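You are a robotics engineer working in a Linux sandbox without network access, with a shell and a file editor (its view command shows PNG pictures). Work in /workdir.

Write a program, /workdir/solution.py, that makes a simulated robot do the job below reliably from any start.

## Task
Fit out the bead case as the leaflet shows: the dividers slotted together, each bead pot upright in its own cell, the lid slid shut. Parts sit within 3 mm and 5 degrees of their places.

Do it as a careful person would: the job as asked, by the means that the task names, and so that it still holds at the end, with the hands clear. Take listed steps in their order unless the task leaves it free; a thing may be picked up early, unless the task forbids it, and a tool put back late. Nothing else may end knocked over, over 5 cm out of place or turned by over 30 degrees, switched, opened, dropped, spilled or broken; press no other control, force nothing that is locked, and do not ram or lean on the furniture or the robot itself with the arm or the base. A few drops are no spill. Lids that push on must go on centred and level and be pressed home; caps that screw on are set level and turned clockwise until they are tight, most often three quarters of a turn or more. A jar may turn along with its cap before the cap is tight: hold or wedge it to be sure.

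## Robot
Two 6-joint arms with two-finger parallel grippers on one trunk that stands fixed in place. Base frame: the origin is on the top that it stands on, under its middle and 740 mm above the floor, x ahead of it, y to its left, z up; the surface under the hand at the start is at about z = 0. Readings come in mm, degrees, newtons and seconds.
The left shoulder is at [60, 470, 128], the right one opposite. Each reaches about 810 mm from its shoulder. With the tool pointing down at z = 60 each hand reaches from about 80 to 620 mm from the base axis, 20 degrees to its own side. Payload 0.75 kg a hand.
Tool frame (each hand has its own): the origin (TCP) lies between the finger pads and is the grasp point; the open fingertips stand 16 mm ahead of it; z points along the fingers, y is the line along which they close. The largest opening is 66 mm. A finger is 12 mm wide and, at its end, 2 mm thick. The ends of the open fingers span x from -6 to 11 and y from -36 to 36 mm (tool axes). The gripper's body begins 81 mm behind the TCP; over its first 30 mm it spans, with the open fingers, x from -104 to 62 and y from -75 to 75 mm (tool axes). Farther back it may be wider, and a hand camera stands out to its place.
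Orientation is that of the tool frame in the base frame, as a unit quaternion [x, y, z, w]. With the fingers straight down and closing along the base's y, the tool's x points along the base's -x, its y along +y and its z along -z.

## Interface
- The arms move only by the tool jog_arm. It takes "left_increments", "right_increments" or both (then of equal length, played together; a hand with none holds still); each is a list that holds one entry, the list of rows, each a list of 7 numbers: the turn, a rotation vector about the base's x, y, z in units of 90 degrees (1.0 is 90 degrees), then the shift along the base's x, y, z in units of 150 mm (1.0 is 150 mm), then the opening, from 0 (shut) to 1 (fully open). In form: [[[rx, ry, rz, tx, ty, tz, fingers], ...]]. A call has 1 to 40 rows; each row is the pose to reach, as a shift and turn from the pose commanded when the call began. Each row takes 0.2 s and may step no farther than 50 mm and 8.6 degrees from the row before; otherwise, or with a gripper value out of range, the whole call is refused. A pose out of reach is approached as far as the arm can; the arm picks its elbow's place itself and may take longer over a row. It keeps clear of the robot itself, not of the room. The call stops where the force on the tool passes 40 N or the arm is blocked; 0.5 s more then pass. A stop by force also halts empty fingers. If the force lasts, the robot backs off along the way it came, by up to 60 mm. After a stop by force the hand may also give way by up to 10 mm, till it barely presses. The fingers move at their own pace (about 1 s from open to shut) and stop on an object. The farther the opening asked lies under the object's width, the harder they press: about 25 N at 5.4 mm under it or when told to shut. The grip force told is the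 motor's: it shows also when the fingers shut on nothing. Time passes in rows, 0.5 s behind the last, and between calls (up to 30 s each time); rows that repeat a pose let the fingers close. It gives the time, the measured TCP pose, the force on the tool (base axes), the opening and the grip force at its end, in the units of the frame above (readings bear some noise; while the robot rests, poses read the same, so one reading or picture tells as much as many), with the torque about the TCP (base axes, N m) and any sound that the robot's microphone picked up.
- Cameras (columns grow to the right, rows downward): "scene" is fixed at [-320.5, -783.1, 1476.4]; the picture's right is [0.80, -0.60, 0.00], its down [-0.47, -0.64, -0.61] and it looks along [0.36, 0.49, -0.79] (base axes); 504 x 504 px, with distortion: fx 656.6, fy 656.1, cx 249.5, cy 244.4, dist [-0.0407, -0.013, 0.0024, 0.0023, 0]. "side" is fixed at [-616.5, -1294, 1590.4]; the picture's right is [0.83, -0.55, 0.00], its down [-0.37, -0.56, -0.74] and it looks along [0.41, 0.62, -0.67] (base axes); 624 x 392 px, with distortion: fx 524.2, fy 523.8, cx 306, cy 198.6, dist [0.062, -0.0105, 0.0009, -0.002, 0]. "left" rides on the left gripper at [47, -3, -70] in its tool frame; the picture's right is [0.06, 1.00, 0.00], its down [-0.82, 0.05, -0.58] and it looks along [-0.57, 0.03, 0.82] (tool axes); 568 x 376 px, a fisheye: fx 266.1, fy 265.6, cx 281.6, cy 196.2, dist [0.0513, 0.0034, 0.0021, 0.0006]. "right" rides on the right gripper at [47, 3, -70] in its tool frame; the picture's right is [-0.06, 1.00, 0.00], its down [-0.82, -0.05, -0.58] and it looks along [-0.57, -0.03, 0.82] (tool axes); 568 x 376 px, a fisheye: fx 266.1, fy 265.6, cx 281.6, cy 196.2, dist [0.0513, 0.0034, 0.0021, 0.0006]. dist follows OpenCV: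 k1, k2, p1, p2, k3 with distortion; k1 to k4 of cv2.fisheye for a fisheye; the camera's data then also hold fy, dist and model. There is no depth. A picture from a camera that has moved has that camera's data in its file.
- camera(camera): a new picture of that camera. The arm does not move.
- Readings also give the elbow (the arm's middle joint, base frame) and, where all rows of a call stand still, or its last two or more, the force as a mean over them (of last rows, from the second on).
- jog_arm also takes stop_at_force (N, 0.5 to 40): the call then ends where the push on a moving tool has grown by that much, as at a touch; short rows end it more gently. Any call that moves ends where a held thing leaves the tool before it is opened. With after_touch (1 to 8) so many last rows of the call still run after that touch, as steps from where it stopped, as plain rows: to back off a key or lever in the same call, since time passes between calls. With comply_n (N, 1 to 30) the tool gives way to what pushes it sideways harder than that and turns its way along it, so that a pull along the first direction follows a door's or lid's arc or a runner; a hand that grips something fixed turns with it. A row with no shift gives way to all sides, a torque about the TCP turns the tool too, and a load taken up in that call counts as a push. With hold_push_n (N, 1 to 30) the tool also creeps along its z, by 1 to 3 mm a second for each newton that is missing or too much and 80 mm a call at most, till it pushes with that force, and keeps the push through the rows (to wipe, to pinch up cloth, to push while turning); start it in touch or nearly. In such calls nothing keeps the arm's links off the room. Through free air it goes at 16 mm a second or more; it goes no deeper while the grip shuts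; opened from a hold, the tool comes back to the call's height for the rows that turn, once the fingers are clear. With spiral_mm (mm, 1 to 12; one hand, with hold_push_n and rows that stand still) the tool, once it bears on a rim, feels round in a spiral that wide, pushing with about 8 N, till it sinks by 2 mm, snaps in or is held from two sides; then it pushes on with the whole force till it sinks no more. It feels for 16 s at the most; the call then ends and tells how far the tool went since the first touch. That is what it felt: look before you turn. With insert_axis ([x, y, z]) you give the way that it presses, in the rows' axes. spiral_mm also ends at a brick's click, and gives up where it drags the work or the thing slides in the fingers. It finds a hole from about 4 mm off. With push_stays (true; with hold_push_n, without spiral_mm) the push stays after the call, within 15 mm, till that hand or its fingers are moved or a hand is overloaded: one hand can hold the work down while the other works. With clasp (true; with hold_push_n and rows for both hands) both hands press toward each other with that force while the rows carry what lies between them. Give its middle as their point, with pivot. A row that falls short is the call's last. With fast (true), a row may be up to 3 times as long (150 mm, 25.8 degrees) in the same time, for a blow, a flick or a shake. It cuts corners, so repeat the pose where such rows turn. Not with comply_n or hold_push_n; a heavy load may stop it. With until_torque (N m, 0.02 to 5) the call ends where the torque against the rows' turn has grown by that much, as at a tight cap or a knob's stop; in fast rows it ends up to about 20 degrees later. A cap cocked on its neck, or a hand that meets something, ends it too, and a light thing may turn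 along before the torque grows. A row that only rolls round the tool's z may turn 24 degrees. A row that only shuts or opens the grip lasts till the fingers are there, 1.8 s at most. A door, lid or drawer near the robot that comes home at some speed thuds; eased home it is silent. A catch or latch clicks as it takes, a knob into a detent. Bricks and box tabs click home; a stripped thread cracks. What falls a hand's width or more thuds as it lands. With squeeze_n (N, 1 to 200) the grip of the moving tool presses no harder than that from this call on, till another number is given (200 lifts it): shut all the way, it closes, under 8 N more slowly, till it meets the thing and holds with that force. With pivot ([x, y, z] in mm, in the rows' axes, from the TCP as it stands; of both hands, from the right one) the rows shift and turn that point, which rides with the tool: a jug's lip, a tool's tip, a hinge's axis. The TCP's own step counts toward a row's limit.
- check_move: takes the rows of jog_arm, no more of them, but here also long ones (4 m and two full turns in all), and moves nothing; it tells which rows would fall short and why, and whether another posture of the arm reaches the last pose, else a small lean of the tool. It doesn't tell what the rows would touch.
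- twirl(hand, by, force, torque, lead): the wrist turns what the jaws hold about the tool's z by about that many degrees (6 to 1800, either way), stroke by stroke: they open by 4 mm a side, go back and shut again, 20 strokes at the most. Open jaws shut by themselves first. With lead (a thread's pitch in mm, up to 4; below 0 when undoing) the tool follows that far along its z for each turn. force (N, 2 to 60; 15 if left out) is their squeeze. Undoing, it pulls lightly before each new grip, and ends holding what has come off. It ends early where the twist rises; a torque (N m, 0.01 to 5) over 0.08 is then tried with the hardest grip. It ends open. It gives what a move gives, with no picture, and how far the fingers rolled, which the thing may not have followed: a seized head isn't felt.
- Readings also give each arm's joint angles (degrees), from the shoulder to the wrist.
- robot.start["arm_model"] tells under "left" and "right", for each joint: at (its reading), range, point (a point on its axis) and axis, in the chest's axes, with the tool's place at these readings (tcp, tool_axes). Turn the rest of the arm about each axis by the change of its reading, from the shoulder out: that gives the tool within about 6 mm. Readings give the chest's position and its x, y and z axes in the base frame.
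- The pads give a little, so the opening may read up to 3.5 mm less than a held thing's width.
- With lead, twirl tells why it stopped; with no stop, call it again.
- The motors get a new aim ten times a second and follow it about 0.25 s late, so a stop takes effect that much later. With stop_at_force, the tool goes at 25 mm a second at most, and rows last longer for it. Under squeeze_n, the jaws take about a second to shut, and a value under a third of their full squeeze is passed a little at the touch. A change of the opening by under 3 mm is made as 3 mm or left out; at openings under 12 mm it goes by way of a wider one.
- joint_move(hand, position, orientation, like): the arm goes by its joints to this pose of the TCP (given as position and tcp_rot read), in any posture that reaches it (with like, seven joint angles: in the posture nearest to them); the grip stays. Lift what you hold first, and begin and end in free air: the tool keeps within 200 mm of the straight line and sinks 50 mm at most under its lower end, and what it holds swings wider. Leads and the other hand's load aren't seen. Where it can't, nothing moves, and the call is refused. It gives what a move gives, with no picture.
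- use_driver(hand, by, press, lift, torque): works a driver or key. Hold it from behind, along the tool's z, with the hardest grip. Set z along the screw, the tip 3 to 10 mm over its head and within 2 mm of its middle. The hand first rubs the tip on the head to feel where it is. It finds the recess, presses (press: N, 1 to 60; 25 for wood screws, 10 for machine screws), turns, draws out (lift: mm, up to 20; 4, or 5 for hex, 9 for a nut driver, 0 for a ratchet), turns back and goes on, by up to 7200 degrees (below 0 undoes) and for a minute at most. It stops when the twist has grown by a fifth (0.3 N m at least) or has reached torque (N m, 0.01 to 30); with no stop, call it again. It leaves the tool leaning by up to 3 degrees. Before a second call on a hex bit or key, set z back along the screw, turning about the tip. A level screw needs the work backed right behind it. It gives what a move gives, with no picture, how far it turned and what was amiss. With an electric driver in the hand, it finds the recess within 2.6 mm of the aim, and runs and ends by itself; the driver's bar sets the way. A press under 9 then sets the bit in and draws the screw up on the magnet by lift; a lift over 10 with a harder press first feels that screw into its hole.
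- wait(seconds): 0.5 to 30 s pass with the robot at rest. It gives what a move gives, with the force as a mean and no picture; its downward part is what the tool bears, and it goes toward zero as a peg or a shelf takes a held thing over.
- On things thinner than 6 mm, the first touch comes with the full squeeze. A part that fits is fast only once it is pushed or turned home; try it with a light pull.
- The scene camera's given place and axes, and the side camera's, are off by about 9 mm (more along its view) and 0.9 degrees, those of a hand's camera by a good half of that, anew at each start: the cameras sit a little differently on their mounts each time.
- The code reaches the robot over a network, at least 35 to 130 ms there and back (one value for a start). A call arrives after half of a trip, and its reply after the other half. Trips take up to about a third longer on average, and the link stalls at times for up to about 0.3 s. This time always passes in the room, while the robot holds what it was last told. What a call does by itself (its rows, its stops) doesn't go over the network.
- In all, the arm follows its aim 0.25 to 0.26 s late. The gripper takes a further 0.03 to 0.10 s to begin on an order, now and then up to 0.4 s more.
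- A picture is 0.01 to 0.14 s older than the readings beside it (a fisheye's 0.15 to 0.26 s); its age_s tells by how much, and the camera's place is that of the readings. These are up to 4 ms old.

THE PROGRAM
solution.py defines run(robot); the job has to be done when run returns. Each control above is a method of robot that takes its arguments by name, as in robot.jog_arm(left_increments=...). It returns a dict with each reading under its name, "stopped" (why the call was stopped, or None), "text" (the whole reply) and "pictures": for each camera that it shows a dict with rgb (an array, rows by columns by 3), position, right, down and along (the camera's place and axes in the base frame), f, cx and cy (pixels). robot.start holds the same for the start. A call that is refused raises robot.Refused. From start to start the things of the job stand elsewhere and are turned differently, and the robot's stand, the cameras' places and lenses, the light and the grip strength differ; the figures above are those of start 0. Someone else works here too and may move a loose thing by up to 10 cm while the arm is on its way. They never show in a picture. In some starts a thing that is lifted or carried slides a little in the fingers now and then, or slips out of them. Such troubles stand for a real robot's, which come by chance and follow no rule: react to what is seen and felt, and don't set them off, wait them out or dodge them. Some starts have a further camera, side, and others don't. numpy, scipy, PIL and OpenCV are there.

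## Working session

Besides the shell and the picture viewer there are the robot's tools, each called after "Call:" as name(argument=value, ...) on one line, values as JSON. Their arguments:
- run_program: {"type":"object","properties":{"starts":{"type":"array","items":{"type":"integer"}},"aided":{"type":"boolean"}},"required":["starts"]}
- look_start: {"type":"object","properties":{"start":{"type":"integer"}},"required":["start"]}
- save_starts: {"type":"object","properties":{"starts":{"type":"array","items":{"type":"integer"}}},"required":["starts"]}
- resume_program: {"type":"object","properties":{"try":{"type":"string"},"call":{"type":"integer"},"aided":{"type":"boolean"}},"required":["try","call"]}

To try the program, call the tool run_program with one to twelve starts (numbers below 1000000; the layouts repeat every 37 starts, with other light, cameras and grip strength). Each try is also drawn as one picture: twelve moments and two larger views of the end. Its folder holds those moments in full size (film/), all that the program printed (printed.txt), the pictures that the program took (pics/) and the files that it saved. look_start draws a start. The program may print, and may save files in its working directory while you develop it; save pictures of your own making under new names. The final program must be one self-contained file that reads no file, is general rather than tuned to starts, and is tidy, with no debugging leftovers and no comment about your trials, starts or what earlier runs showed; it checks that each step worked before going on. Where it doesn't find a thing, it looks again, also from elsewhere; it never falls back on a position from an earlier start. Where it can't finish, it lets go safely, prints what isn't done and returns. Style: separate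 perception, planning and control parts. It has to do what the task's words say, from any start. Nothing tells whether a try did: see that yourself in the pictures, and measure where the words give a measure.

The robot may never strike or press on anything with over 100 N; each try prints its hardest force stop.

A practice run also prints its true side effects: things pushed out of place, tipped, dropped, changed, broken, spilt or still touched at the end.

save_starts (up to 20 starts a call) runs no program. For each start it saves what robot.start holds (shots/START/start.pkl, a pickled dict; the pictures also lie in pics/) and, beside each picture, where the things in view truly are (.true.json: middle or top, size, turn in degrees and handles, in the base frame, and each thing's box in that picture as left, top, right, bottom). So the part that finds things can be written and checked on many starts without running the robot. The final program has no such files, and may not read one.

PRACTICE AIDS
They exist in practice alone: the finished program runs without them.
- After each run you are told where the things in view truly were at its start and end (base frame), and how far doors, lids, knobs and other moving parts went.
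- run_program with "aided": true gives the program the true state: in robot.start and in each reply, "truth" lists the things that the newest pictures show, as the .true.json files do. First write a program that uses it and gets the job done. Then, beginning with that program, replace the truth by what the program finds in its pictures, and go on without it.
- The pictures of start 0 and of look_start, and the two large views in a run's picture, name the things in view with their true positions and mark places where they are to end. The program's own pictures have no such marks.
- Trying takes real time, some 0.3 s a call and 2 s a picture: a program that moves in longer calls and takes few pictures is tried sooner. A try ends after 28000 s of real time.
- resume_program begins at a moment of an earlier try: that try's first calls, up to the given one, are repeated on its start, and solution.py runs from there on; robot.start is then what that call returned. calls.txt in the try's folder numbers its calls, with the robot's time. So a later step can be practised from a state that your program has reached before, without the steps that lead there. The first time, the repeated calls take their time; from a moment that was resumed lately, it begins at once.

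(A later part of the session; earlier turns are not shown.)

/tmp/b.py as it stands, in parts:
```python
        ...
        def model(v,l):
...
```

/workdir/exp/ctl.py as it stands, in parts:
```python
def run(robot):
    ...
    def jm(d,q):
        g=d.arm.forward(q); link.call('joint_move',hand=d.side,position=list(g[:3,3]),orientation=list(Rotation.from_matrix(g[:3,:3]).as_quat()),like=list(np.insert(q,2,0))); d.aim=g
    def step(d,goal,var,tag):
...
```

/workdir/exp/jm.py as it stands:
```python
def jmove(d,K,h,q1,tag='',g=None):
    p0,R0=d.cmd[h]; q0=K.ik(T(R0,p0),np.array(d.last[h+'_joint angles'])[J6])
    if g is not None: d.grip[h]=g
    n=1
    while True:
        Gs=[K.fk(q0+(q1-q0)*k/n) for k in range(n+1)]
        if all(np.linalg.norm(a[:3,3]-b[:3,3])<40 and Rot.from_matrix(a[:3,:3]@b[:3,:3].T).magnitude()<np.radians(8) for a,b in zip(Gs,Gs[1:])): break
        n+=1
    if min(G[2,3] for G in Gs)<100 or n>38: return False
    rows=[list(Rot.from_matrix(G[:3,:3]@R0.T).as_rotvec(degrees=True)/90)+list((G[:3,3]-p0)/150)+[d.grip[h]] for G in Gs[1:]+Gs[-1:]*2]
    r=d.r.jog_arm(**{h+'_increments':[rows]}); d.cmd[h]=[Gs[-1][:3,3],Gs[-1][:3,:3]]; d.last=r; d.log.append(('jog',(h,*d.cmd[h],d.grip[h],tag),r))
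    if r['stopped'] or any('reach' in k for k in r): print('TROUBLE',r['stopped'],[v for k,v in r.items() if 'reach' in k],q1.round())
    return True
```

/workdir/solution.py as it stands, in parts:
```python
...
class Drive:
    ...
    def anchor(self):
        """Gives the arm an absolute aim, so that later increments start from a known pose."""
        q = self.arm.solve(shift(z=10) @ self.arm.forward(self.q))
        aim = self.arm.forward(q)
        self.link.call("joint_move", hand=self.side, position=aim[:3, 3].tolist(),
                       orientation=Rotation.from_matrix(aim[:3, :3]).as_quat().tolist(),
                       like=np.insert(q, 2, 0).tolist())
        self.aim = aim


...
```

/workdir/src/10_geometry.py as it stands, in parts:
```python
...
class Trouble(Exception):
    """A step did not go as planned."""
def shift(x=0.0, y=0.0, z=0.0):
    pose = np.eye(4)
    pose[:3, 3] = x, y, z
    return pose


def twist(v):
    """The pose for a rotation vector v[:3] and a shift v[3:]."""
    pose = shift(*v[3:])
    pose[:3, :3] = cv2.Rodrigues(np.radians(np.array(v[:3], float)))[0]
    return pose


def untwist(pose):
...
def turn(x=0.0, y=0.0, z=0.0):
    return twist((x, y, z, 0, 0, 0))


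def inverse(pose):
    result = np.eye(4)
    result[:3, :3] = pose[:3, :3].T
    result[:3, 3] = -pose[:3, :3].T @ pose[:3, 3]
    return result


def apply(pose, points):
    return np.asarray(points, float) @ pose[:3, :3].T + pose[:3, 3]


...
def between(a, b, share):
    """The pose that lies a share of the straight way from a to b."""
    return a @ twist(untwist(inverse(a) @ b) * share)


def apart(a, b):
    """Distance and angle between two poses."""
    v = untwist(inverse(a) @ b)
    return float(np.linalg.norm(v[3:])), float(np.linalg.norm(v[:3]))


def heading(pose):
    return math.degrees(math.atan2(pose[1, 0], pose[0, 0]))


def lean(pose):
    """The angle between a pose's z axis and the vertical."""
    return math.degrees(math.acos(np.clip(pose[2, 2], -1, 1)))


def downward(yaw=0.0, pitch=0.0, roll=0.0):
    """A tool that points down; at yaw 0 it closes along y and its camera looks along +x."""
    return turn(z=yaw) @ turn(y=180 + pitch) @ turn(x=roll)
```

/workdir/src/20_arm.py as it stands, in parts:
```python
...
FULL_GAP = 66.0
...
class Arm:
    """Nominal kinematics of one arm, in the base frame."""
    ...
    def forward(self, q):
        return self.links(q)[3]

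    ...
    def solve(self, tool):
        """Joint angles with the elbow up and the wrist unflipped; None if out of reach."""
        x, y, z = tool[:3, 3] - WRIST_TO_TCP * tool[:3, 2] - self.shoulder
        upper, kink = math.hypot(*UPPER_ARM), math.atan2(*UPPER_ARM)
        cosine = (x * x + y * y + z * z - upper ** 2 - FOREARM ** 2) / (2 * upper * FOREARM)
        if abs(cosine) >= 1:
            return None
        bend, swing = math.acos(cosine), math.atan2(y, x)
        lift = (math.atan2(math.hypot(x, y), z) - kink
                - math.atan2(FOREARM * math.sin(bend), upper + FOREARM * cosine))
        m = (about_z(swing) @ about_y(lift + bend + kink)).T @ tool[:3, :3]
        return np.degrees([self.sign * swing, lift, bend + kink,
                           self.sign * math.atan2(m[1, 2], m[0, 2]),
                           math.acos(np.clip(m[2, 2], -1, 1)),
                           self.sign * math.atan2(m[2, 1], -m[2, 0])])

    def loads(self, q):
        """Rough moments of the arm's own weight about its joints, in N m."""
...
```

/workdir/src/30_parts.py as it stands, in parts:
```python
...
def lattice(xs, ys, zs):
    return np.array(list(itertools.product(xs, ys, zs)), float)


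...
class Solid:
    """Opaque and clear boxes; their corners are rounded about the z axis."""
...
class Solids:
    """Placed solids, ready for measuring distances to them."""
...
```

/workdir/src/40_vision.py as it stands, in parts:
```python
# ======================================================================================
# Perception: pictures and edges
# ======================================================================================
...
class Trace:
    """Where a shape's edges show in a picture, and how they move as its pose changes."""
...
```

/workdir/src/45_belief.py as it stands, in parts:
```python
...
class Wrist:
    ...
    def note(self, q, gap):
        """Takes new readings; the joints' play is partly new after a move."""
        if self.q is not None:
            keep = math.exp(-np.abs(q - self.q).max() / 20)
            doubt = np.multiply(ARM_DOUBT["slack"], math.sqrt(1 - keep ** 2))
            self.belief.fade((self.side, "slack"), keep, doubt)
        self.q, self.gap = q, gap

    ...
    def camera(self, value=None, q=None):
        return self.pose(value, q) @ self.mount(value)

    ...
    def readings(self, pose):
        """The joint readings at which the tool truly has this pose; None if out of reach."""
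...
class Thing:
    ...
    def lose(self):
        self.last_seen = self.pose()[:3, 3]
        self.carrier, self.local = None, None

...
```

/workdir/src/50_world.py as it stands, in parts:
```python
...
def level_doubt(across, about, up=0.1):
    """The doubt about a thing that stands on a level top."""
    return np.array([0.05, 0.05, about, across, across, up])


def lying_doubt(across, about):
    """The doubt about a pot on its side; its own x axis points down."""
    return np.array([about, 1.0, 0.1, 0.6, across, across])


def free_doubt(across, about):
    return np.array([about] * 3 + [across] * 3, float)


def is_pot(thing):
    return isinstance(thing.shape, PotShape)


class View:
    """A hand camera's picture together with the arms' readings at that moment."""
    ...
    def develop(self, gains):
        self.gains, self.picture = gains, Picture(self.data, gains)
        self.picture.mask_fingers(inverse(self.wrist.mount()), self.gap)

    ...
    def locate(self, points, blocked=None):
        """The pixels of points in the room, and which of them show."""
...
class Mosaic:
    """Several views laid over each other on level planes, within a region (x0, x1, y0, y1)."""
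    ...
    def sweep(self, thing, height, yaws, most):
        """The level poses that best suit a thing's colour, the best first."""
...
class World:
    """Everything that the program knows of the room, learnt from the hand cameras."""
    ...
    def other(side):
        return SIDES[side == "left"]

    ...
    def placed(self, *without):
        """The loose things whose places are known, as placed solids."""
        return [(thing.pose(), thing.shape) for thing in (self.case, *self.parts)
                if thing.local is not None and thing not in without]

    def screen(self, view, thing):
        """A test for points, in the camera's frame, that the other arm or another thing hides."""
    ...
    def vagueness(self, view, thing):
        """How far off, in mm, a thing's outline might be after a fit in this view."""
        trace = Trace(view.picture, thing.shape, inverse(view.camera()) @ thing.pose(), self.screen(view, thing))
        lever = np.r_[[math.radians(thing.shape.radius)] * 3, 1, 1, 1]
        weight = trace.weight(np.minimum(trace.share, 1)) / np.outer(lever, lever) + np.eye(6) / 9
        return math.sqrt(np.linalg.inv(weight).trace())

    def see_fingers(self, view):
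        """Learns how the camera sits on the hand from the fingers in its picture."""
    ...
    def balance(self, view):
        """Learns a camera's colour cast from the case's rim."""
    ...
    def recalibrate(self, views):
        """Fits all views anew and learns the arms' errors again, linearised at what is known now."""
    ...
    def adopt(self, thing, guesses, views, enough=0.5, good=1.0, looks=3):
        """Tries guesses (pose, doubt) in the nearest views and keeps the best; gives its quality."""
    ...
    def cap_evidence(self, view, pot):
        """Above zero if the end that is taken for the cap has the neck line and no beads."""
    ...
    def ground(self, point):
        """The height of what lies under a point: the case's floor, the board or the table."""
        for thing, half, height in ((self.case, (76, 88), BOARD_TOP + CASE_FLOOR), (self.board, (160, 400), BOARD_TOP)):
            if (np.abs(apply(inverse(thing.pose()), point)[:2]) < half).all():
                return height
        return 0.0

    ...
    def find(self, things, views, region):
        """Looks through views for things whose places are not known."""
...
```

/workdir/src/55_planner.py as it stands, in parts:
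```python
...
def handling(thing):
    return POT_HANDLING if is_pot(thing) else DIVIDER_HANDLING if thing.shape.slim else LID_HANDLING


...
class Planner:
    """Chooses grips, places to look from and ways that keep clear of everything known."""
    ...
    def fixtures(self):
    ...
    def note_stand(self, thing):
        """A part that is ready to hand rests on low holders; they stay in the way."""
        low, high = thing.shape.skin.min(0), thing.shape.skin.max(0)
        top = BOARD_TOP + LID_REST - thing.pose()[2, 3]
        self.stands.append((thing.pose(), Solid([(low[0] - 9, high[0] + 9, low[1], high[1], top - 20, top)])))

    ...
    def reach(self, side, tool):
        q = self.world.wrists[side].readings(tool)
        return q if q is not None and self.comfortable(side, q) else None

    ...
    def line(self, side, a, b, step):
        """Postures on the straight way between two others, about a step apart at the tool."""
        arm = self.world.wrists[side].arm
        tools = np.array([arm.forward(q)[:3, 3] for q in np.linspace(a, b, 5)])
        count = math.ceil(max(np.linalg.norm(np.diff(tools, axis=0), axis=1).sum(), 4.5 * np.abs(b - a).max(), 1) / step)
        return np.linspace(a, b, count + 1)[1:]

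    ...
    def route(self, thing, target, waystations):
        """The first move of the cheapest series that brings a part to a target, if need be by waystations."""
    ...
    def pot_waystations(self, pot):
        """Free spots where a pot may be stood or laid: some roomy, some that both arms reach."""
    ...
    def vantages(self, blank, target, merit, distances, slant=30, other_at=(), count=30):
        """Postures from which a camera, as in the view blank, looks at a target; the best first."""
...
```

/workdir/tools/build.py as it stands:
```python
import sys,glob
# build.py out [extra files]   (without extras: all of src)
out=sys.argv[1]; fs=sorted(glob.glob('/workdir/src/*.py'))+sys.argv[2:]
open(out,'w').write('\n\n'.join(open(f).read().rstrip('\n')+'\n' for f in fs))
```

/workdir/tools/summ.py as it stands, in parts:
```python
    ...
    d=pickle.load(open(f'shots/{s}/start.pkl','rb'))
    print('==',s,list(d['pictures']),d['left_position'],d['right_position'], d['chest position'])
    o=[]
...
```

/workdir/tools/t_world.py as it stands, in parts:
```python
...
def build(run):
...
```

```bash
cd /workdir && cat > src/60_control.py <<'E'
# ======================================================================================
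# Control
# ======================================================================================

SAG = np.array([0, -0.148, -0.148, 0, 0, 0])
FRICTION = np.array([0.25, 0.3, 0.45, 0.12, 0.13, 0.42])
LOADED_FRICTION = np.array([0, 0.065, 0, 0, 0, 0])
ROW_SHIFT, ROW_TURN, MOST_ROWS = 48.0, 8.3, 40


class Link:
    """The line to the robot; hands each reply's readings to the world model."""

    def __init__(self, robot, world):
        self.robot, self.world = robot, world
        world.note(robot.start)

    def call(self, name, **arguments):
        try:
            reply = getattr(self.robot, name)(**arguments)
        except self.robot.Refused as refusal:
            raise Trouble(f"{name} was refused: {refusal}") from refusal
        if "left_position" in reply:
            self.world.note(reply)
        return reply


class Drive:
    """Moves one arm in the space of its joint readings and makes up for sag and joint friction."""

    def __init__(self, link, wrist):
        self.link, self.wrist, self.arm = link, wrist, wrist.arm
        self.aim, self.adrift = self.arm.forward(wrist.q), True
        self.opening = min(wrist.gap, FULL_GAP)
        self.bias, self.grit = np.zeros(6), np.ones(6)

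    def play(self, aims):
        """Sends commanded poses as rows."""
        poses, last = [], self.aim
        for pose in aims:
            distance, angle = apart(last, pose)
            count = max(1, math.ceil(distance / ROW_SHIFT), math.ceil(angle / ROW_TURN))
            poses += [between(last, pose, (k + 1) / count) for k in range(count)]
            last = pose
        while poses:
            chunk = [poses.pop(0)]
            while poses and len(chunk) < MOST_ROWS and apart(self.aim, poses[0])[1] < 170:
                chunk.append(poses.pop(0))
            rows = [[*untwist(pose @ inverse(self.aim))[:3] / 90, *(pose - self.aim)[:3, 3] / 150, self.opening / FULL_GAP]
                    for pose in chunk]
            reply = self.link.call("jog_arm", **{self.wrist.side + "_increments": [rows]})
            hitch = reply["stopped"] or next((key for key in reply if "out of reach" in key), None)
            if hitch:
                self.aim, self.adrift = self.arm.forward(self.resting(self.wrist.q)), True
                raise Trouble(f"the {self.wrist.side} arm stopped: {hitch}")
            self.aim = chunk[-1]

    def resting(self, q):
        """The command under which the arm rests at some readings."""
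        return q + SAG * self.arm.loads(q) + self.bias

    def follow(self, path, learn=True):
        """Leads each joint by its friction, then rests the aim where no joint creeps on."""
        path, aims = np.array([self.wrist.q, *path]), []
        for k in range(1, len(path)):
            way = np.clip((path[min(k + 1, len(path) - 1)] - path[max(k - 2, 0)]) / 0.1, -1, 1)
            aims.append(self.resting(path[k]) + way * (FRICTION + LOADED_FRICTION * self.arm.loads(path[k])) * self.grit)
        self.play([self.arm.forward(q) for q in (*aims, aims[-1], self.resting(path[-1]))])
        if learn:
            miss = np.clip(path[-1] - self.wrist.q, -0.5, 0.5) * np.abs(way)
            self.bias += 0.12 * miss
            self.grit = np.clip(self.grit + 0.15 * miss * way, 0.4, 2.0)

    def set_fingers(self, opening):
        self.opening = opening
        self.play([self.aim] * 3)

    def anchor(self):
        """Gives the arm an absolute aim, so that later increments start from a known pose."""
        q = self.resting(self.wrist.q)
        q += max(0, 30 - q[2]) * np.array([0, -0.7, 1, 0, -0.3, 0])
        aim = self.arm.forward(q)
        self.link.call("joint_move", hand=self.wrist.side, position=aim[:3, 3].tolist(),
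                       orientation=Rotation.from_matrix(aim[:3, :3]).as_quat().tolist(), like=np.insert(q, 2, 0).tolist())
        self.aim, self.adrift = aim, False


def eased(count):
    """Shares of a way, in steps that begin and end gently."""
    return (1 - np.cos(np.linspace(0, math.pi, count + 1)[1:])) / 2


class Hand:
    """One arm with its gripper and camera, moved to true poses in the room."""

    def __init__(self, link, planner, side):
        self.link, self.planner, self.side, self.world = link, planner, side, link.world
        self.wrist = self.world.wrists[side]
        self.drive = Drive(link, self.wrist)

    @property
    def load(self):
        return next((thing for thing in self.world.parts if thing.carrier is self.wrist), None)

    def picture(self):
        return View(self.world, self.side, self.link.call("camera", camera=self.side)["pictures"][self.side])

    def travel(self, q, gap=FULL_GAP):
        """Goes through free air to a posture; empty fingers open to the gap on the way."""
        if self.drive.adrift:
            self.drive.anchor()
        load, path = self.load, []
        corners = self.planner.path(self.side, q, self.wrist.gap if load else max(gap, self.wrist.gap), load)
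        for a, b in zip(corners, corners[1:]):
            shares = eased(1 + len(self.planner.line(self.side, a, b, 22 if load else 28)))
            path += [a + (b - a) * share for share in shares]
        self.drive.opening = self.drive.opening if load else gap
        self.drive.follow(path or [q])
        self.check_hold()

    def travel_to(self, pose, gap=FULL_GAP):
        q = self.wrist.readings(pose)
        if q is None or q[2] < 22:
            raise Trouble(f"the {self.side} hand cannot reach that far")
        self.travel(q, gap)

    def park(self):
        rest = self.planner.rest(self.side)
        if np.abs(self.wrist.q - rest).max() > 4:
            self.travel(rest)

    def slide(self, pose, step=9.0, touching=False):
        """Moves the tool on a straight line."""
        here = self.wrist.pose()
        distance, angle = apart(here, pose)
        count = max(1, math.ceil(distance / step), math.ceil(angle / 3))
        path = [self.wrist.readings(between(here, pose, share)) for share in eased(count)]
        if any(q is None for q in path):
            raise Trouble(f"the {self.side} hand cannot reach that far")
        self.drive.follow(path, learn=not touching)
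        self.check_hold()

    def miss(self, pose):
        """How far the fingertips or the load are from where a tool pose puts them: across and up."""
        here, load = self.wrist.pose(), self.load
        points = apply(inverse(here) @ load.pose(), load.shape.skin) if load else TIP[None]
        errors = apply(here, points) - apply(pose, points)
        return np.linalg.norm(errors[:, :2], axis=1).max(), errors[np.argmax(np.abs(errors[:, 2])), 2]

    def settle(self, pose, across=0.9, up=1.8, tries=5):
        """Goes to a pose and corrects until the joints have come to rest near enough to it."""
        for _ in range(tries):
            miss = self.miss(pose)
            if miss[0] < across and abs(miss[1]) < up:
                break
            self.slide(pose)

    def lift(self, height):
        """Goes straight up, or as far up as the arm reaches."""
        for share in (1.0, 0.8, 0.6, 0.4):
            pose = shift(z=height * share) @ self.wrist.pose()
            q = self.wrist.readings(pose)
            if q is not None and q[2] > 23:
                return self.slide(pose, touching=True)

    def check_hold(self):
        load = self.load
        if load and abs(self.wrist.gap - handling(load).width + 1.5) > 3.5 + 0.05 * handling(load).width:
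            load.lose()
            raise Trouble(f"the {load.name} is not in the fingers")

    def grasp(self, thing, grip):
        """Shuts the fingers; they centre the part between them."""
        off = untwist(inverse(thing.pose() @ grip) @ self.wrist.pose()) * (0, 1, 0, 1, 0, 1)
        self.drive.set_fingers(0.0)
        thing.put(self.wrist.pose() @ inverse(grip @ twist(off)), free_doubt(1.0, 1.2), self.wrist)
        self.check_hold()
E
cat > src/70_scout.py <<'E'
# ======================================================================================
# The job: looking around
# ======================================================================================

NUDGE, SLIP = np.array([0, 0, 2.0, 5, 5, 0]), free_doubt(5, 8)
OVERVIEWS = (("right", -40), ("left", 100), ("right", -220), ("left", 280))


class Scout:
    """Takes the cameras to where they can find, measure and check things."""

    def __init__(self, world, planner, hands):
        self.world, self.planner, self.hands, self.blank = world, planner, hands, {}

    def look(self, hand):
        """Takes a picture; pots that it shows to be gone from their places count as lost."""
        view, world = hand.picture(), self.world
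        for pot in world.pots:
            if pot.local is not None and pot.carrier in (None, world.case) and apart(view.camera(), pot.pose())[0] < 330:
                paint = world.paint(view, pot)
                if paint is not None and pot.colour.distance(paint) > 3.5 and (world.see(view, pot, enough=1) or 0) < 0.3:
                    pot.lose()
        return view

    def visit(self, side, target, merit, distances, **options):
        """Brings a camera to the best place that it can get to for a look at a target."""
        for q in self.planner.vantages(self.blank[side], target, merit, distances, **options)[:4]:
            try:
                self.hands[side].travel(q)
                return self.look(self.hands[side])
            except Trouble as trouble:
                print("Looking from elsewhere:", trouble)
        return None

    def alone(self, side):
        self.hands[self.world.other(side)].park()
        return self.hands[side]

    def calibrate(self):
        """Finds the case and learns both arms' errors from views of it."""
        world, case, views = self.world, self.world.case, []
        for hand in self.hands.values():
            hand.park()
        for side, y in OVERVIEWS * 2:
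            if case.local is None:
                hand = self.alone(side)
                hand.travel(hand.wrist.arm.solve(shift(290, y, 270) @ downward()))
                view = self.own_fingers(hand)
                poses = Mosaic(world, [view], (60, 570, y - 380, y + 380), 5.0).sweep(case, BOARD_TOP, range(-24, 25, 6), 3)
                world.adopt(case, [(pose, level_doubt(15, 5)) for pose in poses], [view], enough=0.6, looks=1)
        if case.local is None:
            raise Trouble("the case was not found")
        for side in sorted(SIDES, key=lambda side: side != view.side):
            views += self.study_case(self.alone(side))
        for view in views:
            view.develop(world.gains[view.side])
        x, y = case.pose()[:2, 3]
        mosaic = Mosaic(world, views, (x - 280, x + 280, y - 600, y + 600), 5.0)
        poses = mosaic.sweep(world.board, BOARD_TOP, heading(case.pose()) + np.arange(-6, 7, 2), 3)
        if not world.adopt(world.board, [(pose, level_doubt(6, 1.5)) for pose in poses], views, good=0.6, looks=6):
            raise Trouble("the board was not found")
        world.recalibrate(views)
        self.planner.explored = True
        return views

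    def own_fingers(self, hand):
        """Takes a picture and learns from it how the camera sits on the hand."""
        view = self.blank[hand.side] = hand.picture()
        self.world.see_fingers(view)
        return view

    def study_case(self, hand, wanted=8):
        """Looks at the case from above, then in postures that differ as much as may be."""
        world, case, views, postures = self.world, self.world.case, [], []
        middle = apply(case.pose(), (0, 0, 40))
        above = shift(middle[0] - 15, middle[1] + math.copysign(60, hand.wrist.arm.shoulder[1]), 270) @ downward()
        hand.travel(next(q for share in np.linspace(0, 1, 9) if (q := self.planner.reach(
            hand.side, between(above, hand.wrist.pose(q=self.planner.rest(hand.side)), share))) is not None))
        view = self.own_fingers(hand)

        def merit(view):
            novelty = min(np.linalg.norm((view.q - q) * (2, 1.5, 1, 1, 1, 0.5)) for q in postures)
            return min(view.locate(apply(case.pose(), case.shape.skin))[1].mean(), 0.85) + 0.001 * min(novelty, 25 * len(postures) + 25)

        for _ in range(2 * wanted):
            postures.append(hand.wrist.q)
            if view and (world.see(view, case, enough=0.58) or 0) >= 0.58:
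                world.balance(view)
                views.append(view)
                if len(views) == wanted:
                    return views
            view = self.visit(hand.side, apply(case.pose(), (0, 0, 40)), merit, (200, 290), slant=20)
        raise Trouble(f"the {hand.side} camera does not show the case well")

    def cover(self, points, views, distances):
        """Adds views until each of the points has been seen from near, as far as the arms allow."""
        def shown(view):
            rays = points - view.camera()[:3, 3]
            length = np.linalg.norm(rays, axis=1)
            near = (length < 1.25 * distances[1]) & (rays[:, 2] < -0.68 * length)
            return near & view.locate(points + (0, 0, 20))[1] & view.locate(points, self.world.screen(view, None))[1]

        views, unseen = list(views), np.ones(len(points), bool)
        for view in views:
            unseen &= ~shown(view)
        while unseen.any():
            first = points[unseen][np.argmin(points[unseen, 1])]
            around = unseen & (np.linalg.norm(points - first, axis=1) < 170)
            side = SIDES[bool(points[around, 1].mean() < 0)]
            self.alone(side)
            view = self.visit(side, points[around].mean(0), lambda view: shown(view) @ (unseen + 2.0 * around), distances)
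            unseen &= np.linalg.norm(points - first, axis=1) > 45
            if view:
                views.append(view)
                unseen &= ~shown(view)
        return views

    def search(self, views=()):
        """Finds the parts whose places are not known: near where they were, then everywhere, then closer."""
        world = self.world
        for radius, distances in ((135, (210, 270)), (math.inf, (270, 330)), (math.inf, (190, 240))):
            missing = [thing for thing in world.parts if thing.local is None]
            points = apply(world.board.pose(), lattice(np.arange(-240, 241, 30), np.arange(-420, 511, 30), [15]))
            points = points[Solids(self.planner.fixtures()).distances(points).min(0) > 5]
            points = points[Solids(world.placed()).distances(points).min(0) > 8]
            if radius < math.inf:
                places = [thing.last_seen[:2] for thing in missing if thing.last_seen is not None]
                points = points[[any(math.dist(point[:2], place) < radius for place in places) for point in points]]
            if missing and len(points):
                low, high = points.min(0) - 50, points.max(0) + 50
                seen, views = self.cover(points, views, distances), ()
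                if seen:
                    world.find(missing, seen, (low[0], high[0], low[1], high[1]))
        missing = [thing.name for thing in world.parts if thing.local is None]
        if missing:
            raise Trouble("not found: " + ", ".join(missing))

    def watch(self, side, things, distances=(170, 260), **options):
        """Brings a camera to where it measures some things best."""
        middle = np.mean([apply(thing.pose(), thing.shape.middle) for thing in things], 0)
        view = self.visit(side, middle, lambda view: -sum(self.world.vagueness(view, thing) for thing in things),
                          distances, slant=45, **options)
        if view is None:
            raise Trouble(f"the {side} camera cannot get a look at the {things[0].name}")
        return view

    def confirm(self, view, thing, roam):
        """Whether a view shows a thing about where it is expected."""
        enough = 0.38 if is_pot(thing) else 0.55 if thing is self.world.case else 0.45
        return (self.world.see(view, thing, roam, enough) or 0) >= enough

    def nearest_side(self, thing):
        return min(SIDES, key=lambda side: np.linalg.norm(self.world.wrists[side].arm.shoulder - thing.pose()[:3, 3]))

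    def examine_lying(self, pot):
        """Takes a close look at a pot on its side to be sure which end is the cap."""
        side, evidence = self.nearest_side(pot), 0.0
        self.alone(side)
        for _ in range(3):
            view = self.watch(side, [pot], (150, 200))
            if pot.local is None:
                raise Trouble(f"the {pot.name} has been moved")
            pose = pot.pose()
            if not self.world.adopt(pot, [(pose @ flip, lying_doubt(3, 10)) for flip in (turn(), turn(x=180))], [view], 0.33):
                pot.lose()
                raise Trouble(f"the {pot.name} has been moved")
            evidence = evidence * np.sign(pose[:3, 2] @ pot.pose()[:3, 2]) + self.world.cap_evidence(view, pot)
            if evidence < 0:
                pot.put(pot.pose() @ turn(x=180), lying_doubt(1.5, 3))
                evidence = -evidence
            if evidence > 1.5:
                break
E
cat > src/80_job.py <<'E'
# ======================================================================================
# The job: fitting out the case
# ======================================================================================

ATTEMPTS = 10
SEATED_MM, SEATED_DEGREES = 2.1, 3.5


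class Job:
    def __init__(self, robot):
        self.world = world = World({side: Arm(side, robot.start) for side in SIDES})
        self.planner = Planner(world)
        link = Link(robot, world)
        self.hands = {side: Hand(link, self.planner, side) for side in SIDES}
        self.scout = Scout(world, self.planner, self.hands)
        self.steps = dict([*zip(world.long, LONG_SLOTS), *zip(world.short, SHORT_SLOTS), *zip(world.pots, CELLS),
                           (world.lid, LID_SHUT)])

    def prepare(self):
        self.scout.search(self.scout.calibrate())
        for thing in (*self.world.long, *self.world.short, self.world.lid):
            self.planner.note_stand(thing)

    def offset(self, thing, place):
        """How far a part is from a place in the case, in mm and degrees."""
        relation = inverse(self.world.case.pose() @ place) @ thing.pose()
        angle = lean(relation) if is_pot(thing) else min(apart(spin, relation)[1] for spin in handling(thing).spins)
        return np.linalg.norm(relation[:3, 3]), angle

    def seated(self, thing):
        if thing.carrier is not self.world.case:
            return False
        distance, angle = self.offset(thing, self.steps[thing])
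        return distance < SEATED_MM and angle < SEATED_DEGREES

    def plan(self, thing):
        case = self.world.case.pose()
        if is_pot(thing):
            waystations = self.planner.pot_waystations(thing)
        else:
            kin = next(group for group in (self.world.long, self.world.short, [thing]) if thing in group)
            waystations = [case @ self.steps[other] for other in kin if other is not thing and not self.seated(other)]
        return self.planner.route(thing, case @ self.steps[thing], waystations)

    def fit(self, thing):
        """Brings a part to its place, by as many moves and new tries as it takes."""
        for _ in range(ATTEMPTS):
            if self.seated(thing):
                return
            try:
                held = any(hand.load is thing for hand in self.hands.values())
                if not held:
                    self.scout.search()
                    if is_pot(thing) and lean(thing.pose()) > 30:
                        self.scout.examine_lying(thing)
                move = self.plan(thing)
                hand = self.scout.alone(move.side)
                if not held:
                    self.pick(hand, thing, move)
                if thing is self.world.lid:
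                    self.slide_in(hand, thing, move)
                else:
                    self.set_down(hand, thing, move)
            except Trouble as trouble:
                print(f"Trying the {thing.name} again:", trouble)
                self.withdraw()
        raise Trouble(f"the {thing.name} is not in its place")

    def withdraw(self):
        """Brings low hands straight up; empty fingers open a little first."""
        for hand in self.hands.values():
            load = hand.load
            points = apply(load.pose(), load.shape.skin) if load else apply(hand.wrist.pose(), TIP[None])
            if points[:, 2].min() < SAFE_HEIGHT - 4:
                if not load and hand.drive.opening == 0:
                    hand.drive.set_fingers(max(hand.wrist.gap + 6, 14))
                hand.lift(SAFE_HEIGHT + 5 - points[:, 2].min())

    def pick(self, hand, thing, move):
        grip, planned = move.take.spin @ move.grip, thing.pose()
        above_top = apply(planned, thing.shape.skin)[:, 2].max() - apply(planned @ grip, TIP)[2] + 9
        hand.travel_to(shift(z=move.take.rise) @ planned @ grip, move.take.gap)
        for height in (above_top, 0):
            view = self.scout.look(hand)
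            if thing.carrier is self.world.case:
                self.scout.confirm(view, self.world.case, NUDGE)
            if thing.local is not None and not self.scout.confirm(view, thing, NUDGE if lean(planned) < 30 else lying_doubt(5, 5)):
                thing.lose()
            if any(part.local is None for part in self.world.parts) or apart(planned, thing.pose())[0] > 8:
                raise Trouble("something has been moved")
            hand.slide(shift(z=height) @ thing.pose() @ grip)
            hand.settle(shift(z=height) @ thing.pose() @ grip, 1.2, 1.5 if height == 0 else 3)
        hand.grasp(thing, grip)
        hand.lift(move.take.rise)

    def measure(self, thing, *hands):
        """Sees how a held part sits in the fingers and where the case is."""
        shown = False
        for hand in hands:
            view = self.scout.look(hand)
            self.scout.confirm(view, self.world.case, NUDGE)
            shown |= self.scout.confirm(view, thing, SLIP)
        if not shown:
            raise Trouble(f"the {thing.name} does not show in the fingers")

    def set_down(self, hand, thing, move):
        world, helper = self.world, self.hands[self.world.other(hand.side)]
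        inside = world.ground(move.pose[:3, 3]) > BOARD_TOP
        support = world.case if inside else world.board
        place = inverse(support.pose()) @ move.pose

        def goal(height):
            return shift(z=height) @ support.pose() @ place @ move.leave.spin @ inverse(thing.pose()) @ hand.wrist.pose()

        hand.travel_to(goal(move.leave.rise))
        eyes = [hand] if is_pot(thing) else [helper, hand]
        if helper in eyes:
            self.scout.watch(helper.side, [thing, world.case], other_at=[hand.wrist.readings(goal(0))])
        self.measure(thing, *eyes)
        for height in (28, 5) if is_pot(thing) else (56, 32):
            hand.slide(goal(height))
            hand.settle(goal(height))
            self.measure(thing, eyes[0])
            hand.settle(goal(height))
        hand.slide(goal(-0.8), 5.0, touching=True)
        self.measure(thing, eyes[0])
        pose = thing.pose()
        hand.drive.set_fingers(move.leave.gap)
        if is_pot(thing):
            pose = shift(*(pose - support.pose() @ place)[:2, 3]) @ support.pose() @ place
        thing.put(pose, free_doubt(1.0, 1.0) if not is_pot(thing) else level_doubt(1.5, 0.1, 0.6), support if inside else None)
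        hand.lift(move.leave.rise)
        self.measure(thing, *eyes)

    def slide_in(self, hand, lid, move):
        world, helper = self.world, self.hands[self.world.other(hand.side)]

        def goal(out, height=2.2):
            return world.case.pose() @ shift(0, -out, height) @ LID_SHUT @ inverse(lid.pose()) @ hand.wrist.pose()

        hand.travel_to(goal(196, 25))
        self.scout.watch(helper.side, [lid, world.case], other_at=[hand.wrist.readings(goal(out)) for out in (190, 90)])
        self.measure(lid, helper)
        for out in (192, 187):
            hand.slide(goal(out))
            hand.settle(goal(out), 0.8, 1.2)
            self.measure(lid, helper)
            hand.settle(goal(out), 0.8, 1.2)
        for out in (165, 120):
            hand.slide(goal(out, 1.0), 5.0, touching=True)
            self.measure(lid, helper)
        helper.park()
        for out in (60, 0):
            hand.slide(goal(out, 0.8), 6.0, touching=True)
            self.measure(lid, hand)
        pose = lid.pose()
        hand.drive.set_fingers(move.leave.gap)
        lid.put(pose, free_doubt(1, 1), world.case)
        hand.lift(70)
        self.measure(lid, hand)

    def run(self):
        try:
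            self.prepare()
            for thing in self.steps:
                self.fit(thing)
        except Trouble as trouble:
            print("Giving up:", trouble)
        for hand in self.hands.values():
            hand.park()


def run(robot):
    Job(robot).run()
E
cat view/plan.txt | cut -c1-330
```

```text
0 lo:R-24/0[5,9] lo:R-12/0[6,9] sh:R12/0[6,9]>(305,60)L[9,9] sh:R12/0[6,9] re:L12/-5[9,2] or:L[9,6] ye:L[9,2] gr:L[9,5] te:L45/0[9,2] bl:L[9,5]t12 pu:L12/5[9,2]t9 pi:L45/0[9,3] wh:L[9,2]t9 li:R[7,7] T74
1 lo:R[7,9] lo:R[7,9] sh:R[7,9] sh:R[7,9] re:L12/-5[9,2] or:R[9,6] ye:L24/0[9,3] gr:L[9,5]t8 te:L-105/0[9,9]t12>(355,200*)L45/0[6,2]t8 bl:L-12/0[9,4]t12 pu:L12/5[9,2]t9 pi:L[9,6] wh:L0/-5[9,4]t18 li:R[7,7] T99
```

```bash
cd /workdir && pkill -f t_plan.py; cat > exp/debug.py <<'E'
import pickle as _pk, time as _tm, os as _os, traceback as _tb
RESUME=None
STOP=None
_F=open('trace.txt','w') if __name__!='x' else None
class _S: calls=0; quiet=0; last=None; t0=_tm.time(); canv={}; truth={}; pic=0
def _log(*a):
    _F.write('%3d t%4.0f c%3.0f  '%(_S.calls,_S.last['time'] if _S.last else 0,_tm.process_time())+' '.join(str(x) for x in a)+'\n'); _F.flush()
_print=print
def print(*a,**k): _log('PRINT',*a); _print(*a,**k)
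def _r(v,n=1): return '['+' '.join('%.*f'%(n,x) for x in np.ravel(v))+']'
class Rec:
    def __init__(s,robot): s._r=robot; s.start=robot.start; s.Refused=robot.Refused; s.log=[('start',None,robot.start)]; _S.last=robot.start if 'time' in robot.start else None
    def __getattr__(s,n):
        def f(**k):
            _S.calls+=1
            r=getattr(s._r,n)(**k)
            if 'left_position' in r: _S.last=r
            if r.get('stopped'): _log('STOPPED',r['stopped'])
            if n!='camera':
                for key in r:
                    if 'sound' in key or 'hear' in key or 'microphone' in key: _log('SOUND',key,r[key])
            if n=='camera': _S.pic=_S.calls; _S.truth=r.get('truth') or []
            s.log.append((n,k,{a:b for a,b in r.items() if a!='pictures'})); return r
        return f
def _canvas(rgb,sc=2):
    im=rgb[:,:,::-1].astype(np.float32)/255
    im=(np.clip(im/np.percentile(im,95),0,1)**0.8*255).astype(np.uint8)
    return np.ascontiguousarray(cv2.resize(im,None,fx=sc,fy=sc,interpolation=cv2.INTER_CUBIC))
def _rel(w,t):
    p=inverse(w.case.pose())@t.pose()
    if t is w.case: return _r(untwist(inverse(w.board.pose())@t.pose())[2:]) if w.board.local is not None else ''
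    return _r(p[:3,3])+(' ax'+_r(np.degrees(p[:3,2][:2])) if is_pot(t) else ' rot'+_r(untwist(turn(z=-90*round(heading(p)/90))@p)[:3]))
def _true(w,t):
    tr=_S.truth or []; c=[x for x in tr if 'case' in x['name']]
    if not c or t is w.case or t is w.board: return ''
    C=shift(*c[0]['centre'])@turn(z=c[0]['yaw']+90)@shift(z=-29); p=apply(inverse(w.case.pose()),t.pose()[:3,3])
    o=[x for x in tr if t.name.split()[0] in x['name'].split() and 'board' not in x['name']]
    if not o: return ''
    x=min(o,key=lambda x:np.linalg.norm(apply(inverse(C),x['centre'])-p)); return 'TRUE'+_r(apply(inverse(C),x['centre'])-(0,0,11*(t is w.lid)),0)+' yaw%d tilt%d'%(x['yaw']-c[0]['yaw'],x['tilt'])
_see=World.see
def see(w,view,thing,roam=None,enough=0.5):
    q=_see(w,view,thing,roam,enough)
    if not _S.quiet:
        _log('  see',view.side[0],thing.name,'%.2f'%q if q is not None else None,_rel(w,thing),_true(w,thing))
        if not hasattr(view,'num'): view.num=_S.pic
        if _S.canv.get('n')!=view.num: _S.canv={'n':view.num,'im':_canvas(view.data['rgb'])}
        im=_S.canv['im']; tr=Trace(view.picture,thing.shape,inverse(view.camera())@thing.pose(),w.screen(view,thing))
        for u in ((tr.pixels+.5)*2-.5).round().astype(int): im[max(u[1],0):u[1]+2,max(u[0],0):u[0]+1]=(0,255,255) if thing is w.case else (255,0,255)
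        cv2.imwrite('v%03d.jpg'%view.num,im,[1,88])
    return q
World.see=see
_adopt=World.adopt
def adopt(w,thing,guesses,views,*a,**k):
    _S.quiet+=1
    try: q=_adopt(w,thing,guesses,views,*a,**k)
    finally: _S.quiet-=1
    _log('  adopt',thing.name,'%.2f'%q,len(guesses),_rel(w,thing) if thing.local is not None else None); return q
World.adopt=adopt
def _wrap(cls,name,after=None,before=None):
    f=getattr(cls,name)
    def g(s,*a,**k):
        if before: _log(before(s,*a,**k))
        r=f(s,*a,**k)
        if after: _log(after(s,r,*a,**k))
        return r
    setattr(cls,name,g)
_wrap(Hand,'slide',lambda h,r,p,*a,**k:' slide %s to%s miss%s gap%.1f F%s'%(h.side[0],_r(p[:3,3],0),_r(h.miss(p)),h.wrist.gap,_r(_S.last[h.side+'_ft_force'],0)))
_wrap(Hand,'travel',lambda h,r,q,*a,**k:' travel %s at%s q%s gap%.1f'%(h.side[0],_r(h.wrist.pose()[:3,3],0),_r(h.wrist.q,0),h.wrist.gap))
_wrap(Drive,'set_fingers',lambda d,r,o:' fingers %.0f -> %.1f'%(o,d.wrist.gap))
_wrap(Planner,'route',lambda p,m,t,*a:'ROUTE %s %s grip%s take(c%.2f gap%d room%.1f) to%s lean%.0f leave(c%.2f gap%d room%.1f)'%(t.name,m.side,_r(m.grip[:3,2],2),m.take.cost,m.take.gap,m.take.room,_r(m.pose[:3,3],0),lean(m.pose),m.leave.cost,m.leave.gap,m.leave.room))
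_wrap(World,'cap_evidence',lambda w,r,*a:'  cap %.1f'%r)
def _state(job):
    w=job.world; every=[w.case,w.board,*w.parts]; car={id(w.case):'case',**{id(x):h for h,x in w.wrists.items()}}
    return dict(mean=w.belief.mean,cov=w.belief.cov,gains=w.gains,things=[(t.local,car.get(id(t.carrier)),t.last_seen) for t in every],
      stands=[(p,s.solid) for p,s in job.planner.stands],wr={h:(x.q,x.gap) for h,x in w.wrists.items()},blank={h:(v.data,v.gap) for h,v in job.scout.blank.items()},
      drives={h:{k:v for k,v in x.drive.__dict__.items() if k not in('link','wrist','arm')} for h,x in job.hands.items()},start={k:v for k,v in job._start.items() if k!='pictures'},calls=_S.calls)
def _restore(job,d):
    w=job.world; w.belief.mean,w.belief.cov,w.gains=d['mean'].copy(),d['cov'].copy(),d['gains']; car={'case':w.case,None:None,**w.wrists}
    for t,(l,c,s) in zip([w.case,w.board,*w.parts],d['things']): t.local,t.carrier,t.last_seen=l,car[c],s
    job.planner.stands=[(p,Solid(s)) for p,s in d['stands']]; job.planner.explored=True
    for h in SIDES:
        w.wrists[h].q,w.wrists[h].gap=d['wr'][h][0],d['blank'][h][1]; job.scout.blank[h]=View(w,h,d['blank'][h][0]); w.wrists[h].gap=d['wr'][h][1]; job.hands[h].drive.__dict__.update(d['drives'][h])
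    _S.calls=d['calls']
_fit=Job.fit
class _Stop(BaseException): pass
def fit(job,thing,*a,**k):
    if not job.seated(thing):
        _log('=== FIT',thing.name); _pk.dump(_state(job),open('state_%03d.pkl'%_S.calls,'wb'))
        if STOP and thing.name.startswith(STOP): raise _Stop
    return _fit(job,thing,*a,**k)
Job.fit=fit
def run(robot):
    robot=Rec(robot)
    try:
        if RESUME:
            d=_pk.load(open(RESUME,'rb')); robot.start=d['start']; job=Job(robot); _restore(job,d); job.prepare=lambda:None
        else: job=Job(robot)
        job._start=robot.start; job.run()
    except _Stop: pass
    except Exception: _log(_tb.format_exc()); _print(_tb.format_exc()[-900:])
    finally: _pk.dump(robot.log,open('log.pkl','wb')); _print('real %.0f cpu %.0f calls %d'%(_tm.time()-_S.t0,_tm.process_time(),_S.calls))
E
cat > tools/mk.sh <<'E'
#!/bin/bash
# mk.sh [STOP name|-] [RESUME state file]
cd /workdir; python3 tools/build.py solution.py exp/debug.py $EXTRA
[ -n "$1" ] && [ "$1" != "-" ] && sed -i "s|^STOP=None|STOP='$1'|" solution.py
[ -n "$2" ] && sed -i "s|^RESUME=None|RESUME='$2'|" solution.py
python3 -m py_compile solution.py && wc -l solution.py
E
chmod +x tools/mk.sh; tools/mk.sh "red"
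```

```text
1994 solution.py
```

Call:
run_program(starts=[8], aided=true)

```text
start 8: the program ran to its end; ended at 385 s after 99 calls; force stops 0; side effects: none; picture: runs/013_start8/film.png
truly, at the start (base frame, mm): long divider middle [367.0, -255.0, 26.0], turned -90.0 degrees; long divider middle [399.0, -255.0, 26.0], turned -90.0 degrees; short divider middle [431.0, -255.0, 26.0], turned -90.0 degrees; short divider middle [463.0, -255.0, 26.0], turned -90.0 degrees; red bead pot middle [331.0, 161.0, 32.0], turned 158.0 degrees; orange bead pot middle [122.0, 207.0, 18.0], turned -87.0 degrees; yellow bead pot middle [458.0, 261.0, 32.0], turned -172.0 degrees; green bead pot middle [179.0, 389.0, 18.0], turned -173.0 degrees; teal bead pot middle [313.0, 280.0, 32.0], turned -102.0 degrees; blue bead pot middle [205.0, 134.0, 32.0], turned 25.0 degrees; purple bead pot middle [466.0, 17.0, 32.0], turned -91.0 degrees; pink bead pot middle [358.0, 341.0, 32.0], turned 25.0 degrees; white bead pot middle [461.0, 350.0, 32.0], turned 2.0 degrees; sliding lid middle [257.0, -255.0, 31.0], turned -90.0 degrees; wooden bead case middle [305.0, -10.0, 41.0], turned -90.0 degrees; green project board middle [325.0, -40.0, 11.0], turned -90.0 degrees
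truly, at the end (base frame, mm): long divider middle [367.0, -255.0, 26.0], turned -90.0 degrees; long divider middle [399.0, -255.0, 26.0], turned -90.0 degrees; short divider middle [431.0, -255.0, 26.0], turned -90.0 degrees; short divider middle [463.0, -255.0, 26.0], turned -90.0 degrees; red bead pot middle [331.0, 161.0, 32.0], turned 158.0 degrees; orange bead pot middle [122.0, 207.0, 18.0], turned -87.0 degrees; yellow bead pot middle [458.0, 261.0, 32.0], turned -172.0 degrees; green bead pot middle [179.0, 389.0, 18.0], turned -173.0 degrees; teal bead pot middle [313.0, 280.0, 32.0], turned -102.0 degrees; blue bead pot middle [205.0, 134.0, 32.0], turned 25.0 degrees; purple bead pot middle [466.0, 17.0, 32.0], turned -91.0 degrees; pink bead pot middle [358.0, 341.0, 32.0], turned 25.0 degrees; white bead pot middle [461.0, 350.0, 32.0], turned 2.0 degrees; sliding lid middle [257.0, -255.0, 31.0], turned -90.0 degrees
Giving up: not found: teal pot
real 251 cpu 82 calls 99
```

```bash
cd /workdir; wc -l src/*.py | tail -1; cut -c1-150 runs/013_start8/trace.txt; ls runs/013_start8 runs/013_start8/pics | tr '\n' ' ' | cut -c1-1500
```

```text
 1871 total
  2 t   4 c  2   travel l at[330 432 280] q[8 -16 97 -0 99 8] gap66.0
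  4 t   9 c  2   travel r at[330 -432 281] q[8 -16 97 0 99 8] gap66.0
  5 t  14 c  2   travel r at[289 -41 274] q[62 33 32 -0 115 62] gap66.0
  6 t  14 c  4    adopt case 0.67 3 
  7 t  18 c  4   travel r at[254 -60 269] q[59 23 50 3 107 64] gap66.0
  8 t  18 c  4    see r case 0.75  
  9 t  27 c  5   travel r at[336 -27 219] q[48 41 29 17 111 -102] gap66.0
 10 t  27 c  5    see r case 0.79  
 11 t  32 c  6   travel r at[233 -98 213] q[63 -7 104 -5 57 -28] gap66.0
 12 t  32 c  6    see r case 0.79  
 13 t  40 c  6   travel r at[229 -17 219] q[70 11 81 -10 69 -168] gap66.0
 14 t  40 c  7    see r case 0.79  
 16 t  57 c  8   travel r at[255 -52 219] q[55 4 90 15 62 132] gap66.0
 17 t  57 c  8    see r case 0.78  
 19 t  67 c  8   travel r at[218 -24 213] q[74 20 69 -19 88 -21] gap66.0
 20 t  67 c  9    see r case 0.77  
 22 t  77 c  9   travel r at[212 4 212] q[73 19 69 -11 80 152] gap66.0
 23 t  77 c  9    see r case 0.76  
 24 t  85 c 10   travel r at[324 -61 204] q[43 30 53 26 101 -13] gap66.0
 25 t  85 c 10    see r case 0.77  
 26 t  89 c 10   travel r at[329 -421 279] q[8 -16 97 0 99 8] gap66.0
 27 t  94 c 10   travel l at[260 61 270] q[64 22 51 0 106 64] gap66.0
 28 t  94 c 11    see l case 0.73  
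 29 t 100 c 11   travel l at[249 7 233] q[70 17 69 -8 76 156] gap66.0
 30 t 100 c 12    see l case 0.78  
 32 t 115 c 12   travel l at[344 30 198] q[50 27 61 18 83 -157] gap66.0
 33 t 115 c 13    see l case 0.76  
 34 t 119 c 13   travel l at[238 -1 176] q[80 17 84 -31 64 -155] gap66.0
 35 t 119 c 14    see l case 0.68  
 36 t 124 c 14   travel l at[265 -17 219] q[76 39 35 -24 105 -84] gap66.0
 37 t 124 c 14    see l case 0.81  
 38 t 130 c 15   travel l at[302 99 225] q[48 6 86 21 74 -5] gap66.0
 39 t 130 c 15    see l case 0.83  
 40 t 134 c 15   travel l at[237 74 223] q[73 1 93 -17 67 -8] gap66.0
 41 t 134 c 15    see l case 0.78  
 42 t 139 c 16   travel l at[341 48 231] q[48 39 33 22 112 17] gap66.0
 43 t 139 c 16    see l case 0.85  
 43 t 139 c 18    adopt board 0.70 3 [19.3 -30.9 0.1] rot[-0.0 0.1 -0.1]
 44 t 155 c 28   travel l at[329 432 279] q[8 -16 97 0 99 8] gap66.0
 45 t 158 c 28   travel r at[240 -431 251] q[-4 -20 110 17 113 30] gap66.0
 48 t 169 c 29   travel r at[503 -287 217] q[33 21 67 -26 91 -136] gap66.0
 50 t 172 c 29   travel r at[226 -272 223] q[39 -7 102 16 105 -132] gap66.0
 53 t 185 c 29   travel r at[396 -227 206] q[42 -2 99 -13 66 95] gap66.0
 55 t 189 c 29   travel r at[333 -435 280] q[8 -16 97 0 99 8] gap66.0
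 57 t 200 c 30   travel l at[463 304 228] q[25 -1 95 -6 62 -166] gap66.0
 60 t 215 c 31   travel l at[173 244 254] q[58 -12 100 7 105 160] gap66.0
 63 t 227 c 31   travel l at[445 517 257] q[-10 5 78 6 95 -115] gap66.0
 64 t 227 c 35    adopt long divider 1 0.77 8 [93.4 -244.5 14.3] rot[-0.0 0.1 0.1]
 64 t 227 c 37    adopt long divider 2 0.79 8 [61.5 -244.8 14.3] rot[-0.0 0.1 0.1]
 64 t 227 c 38    adopt short divider 1 0.70 8 [125.6 -244.9 14.1] rot[-0.0 0.0 0.0]
 64 t 227 c 40    adopt short divider 2 0.64 8 [157.6 -244.8 14.0] rot[-0.0 0.0 0.1]
 64 t 227 c 43    adopt lid 0.56 8 [-52.1 -246.6 8.3] rot[-0.0 0.1 -0.1]
 64 t 227 c 45    adopt red pot 0.78 27 [26.4 170.7 19.7] ax[0.0 0.0]
 64 t 227 c 47    adopt orange pot 0.66 27 [-183.0 217.7 5.4] ax[-57.2 -2.7]
 64 t 227 c 48    adopt yellow pot 0.72 27 [153.4 271.2 19.4] ax[0.0 0.0]
 64 t 227 c 50    adopt green pot 0.62 27 [-126.3 398.3 6.1] ax[-7.6 56.8]
 64 t 227 c 58    adopt teal pot 0.00 27 None
 64 t 227 c 59    adopt blue pot 0.71 27 [-100.4 144.4 19.1] ax[0.0 0.0]
 64 t 227 c 60    adopt purple pot 0.74 27 [163.5 26.9 18.0] ax[0.1 0.0]
 64 t 227 c 61    adopt pink pot 0.68 27 [53.5 352.0 18.9] ax[0.0 0.0]
 64 t 227 c 62    adopt white pot 0.68 27 [156.9 360.6 19.1] ax[0.0 0.0]
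 65 t 262 c 62   travel l at[327 435 280] q[8 -16 97 -0 99 8] gap66.0
 66 t 266 c 63   travel r at[194 -350 151] q[53 -16 126 -9 95 -30] gap66.0
 68 t 271 c 63   travel r at[506 -360 168] q[16 41 42 -9 120 -53] gap66.0
 71 t 282 c 64   travel r at[512 -385 169] q[7 4 99 8 51 141] gap66.0
 73 t 289 c 64   travel r at[145 -310 159] q[48 -23 128 14 91 65] gap66.0
 76 t 300 c 65   travel r at[389 -211 162] q[39 12 87 -2 80 -137] gap66.0
 78 t 303 c 66   travel r at[417 -62 130] q[58 39 56 -29 87 -125] gap66.0
 80 t 312 c 66   travel r at[162 -10 152] q[70 32 59 17 102 55] gap66.0
 82 t 318 c 66   travel r at[331 -433 278] q[8 -16 96 -0 99 8] gap66.0
 84 t 329 c 67   travel l at[383 163 179] q[44 3 100 -0 53 -165] gap66.0
 87 t 343 c 68   travel l at[158 190 178] q[59 -23 126 20 59 107] gap66.0
 89 t 351 c 69   travel l at[142 335 162] q[45 -28 131 10 91 -30] gap66.0
 91 t 356 c 70   travel l at[445 344 170] q[12 18 78 13 96 25] gap66.0
 93 t 363 c 70   travel l at[275 391 172] q[14 -32 131 8 68 -76] gap66.0
 95 t 367 c 71   travel l at[193 443 141] q[21 -24 133 -7 93 -19] gap66.0
 97 t 372 c 72   travel l at[505 415 158] q[17 31 64 -23 103 -35] gap66.0
 98 t 372 c 82    adopt teal pot 0.00 27 None
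 98 t 372 c 82  PRINT Giving up: not found: teal pot
 99 t 385 c 82   travel l at[327 434 280] q[8 -16 97 -0 99 8] gap66.0
runs/013_start8: calls.txt film film.png log.pkl pics printed.txt solution.py trace.txt v008.jpg v010.jpg v012.jpg v014.jpg v017.jpg v020.jpg v023.jpg v025.jpg v028.jpg v030.jpg v033.jpg v035.jpg v037.jpg v039.jpg v041.jpg v043.jpg  runs/013_start8/pics: 000_left.json 000_left.png 000_right.json 000_right.png 000_scene.json 000_scene.png 000_side.json 000_side.png 007_right.json 007_right.png 010_right.json 010_right.png 013_right.json 013_right.png 015_right.json 015_right.png 018_right.json 018_right.png 023_right.json 023_right.png 027_right.json 027_right.png 031_right.json 031_right.png 034_right.json 034_right.png 038_left.json 038_left.png 041_left.json 041_left.png 046_left.json 046_left.png 048_left.json 048_left.png 051_left.json 051_left.png 053_left.json 053_left.png 056_left.json 056_left.png 058_left.json 058_left.png 062_right.json 062_right.png 066_right.json 066_right.png 068_right.json 068_right.png 072_right.json 072_right.png 077_left.json 077_left.png 081_left.json 081_left.png 085_left.json 085_left.png 089_right.json 089_right.png 091_right.json 091_right.png 095_right.json 095_right.png 097_right.json 097_right.png 101_right.json 101_right.png 103_right.json 103_right.png 105_right.json 105_right.png 110_left.json 110_left.png 114_left.json 114_left.png 116_left.json 116_left.png 119_left.json 119_left.png 121_left.json 121_left.png 123_left.json 123_left.png 125_left.json 125_left.png 
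```

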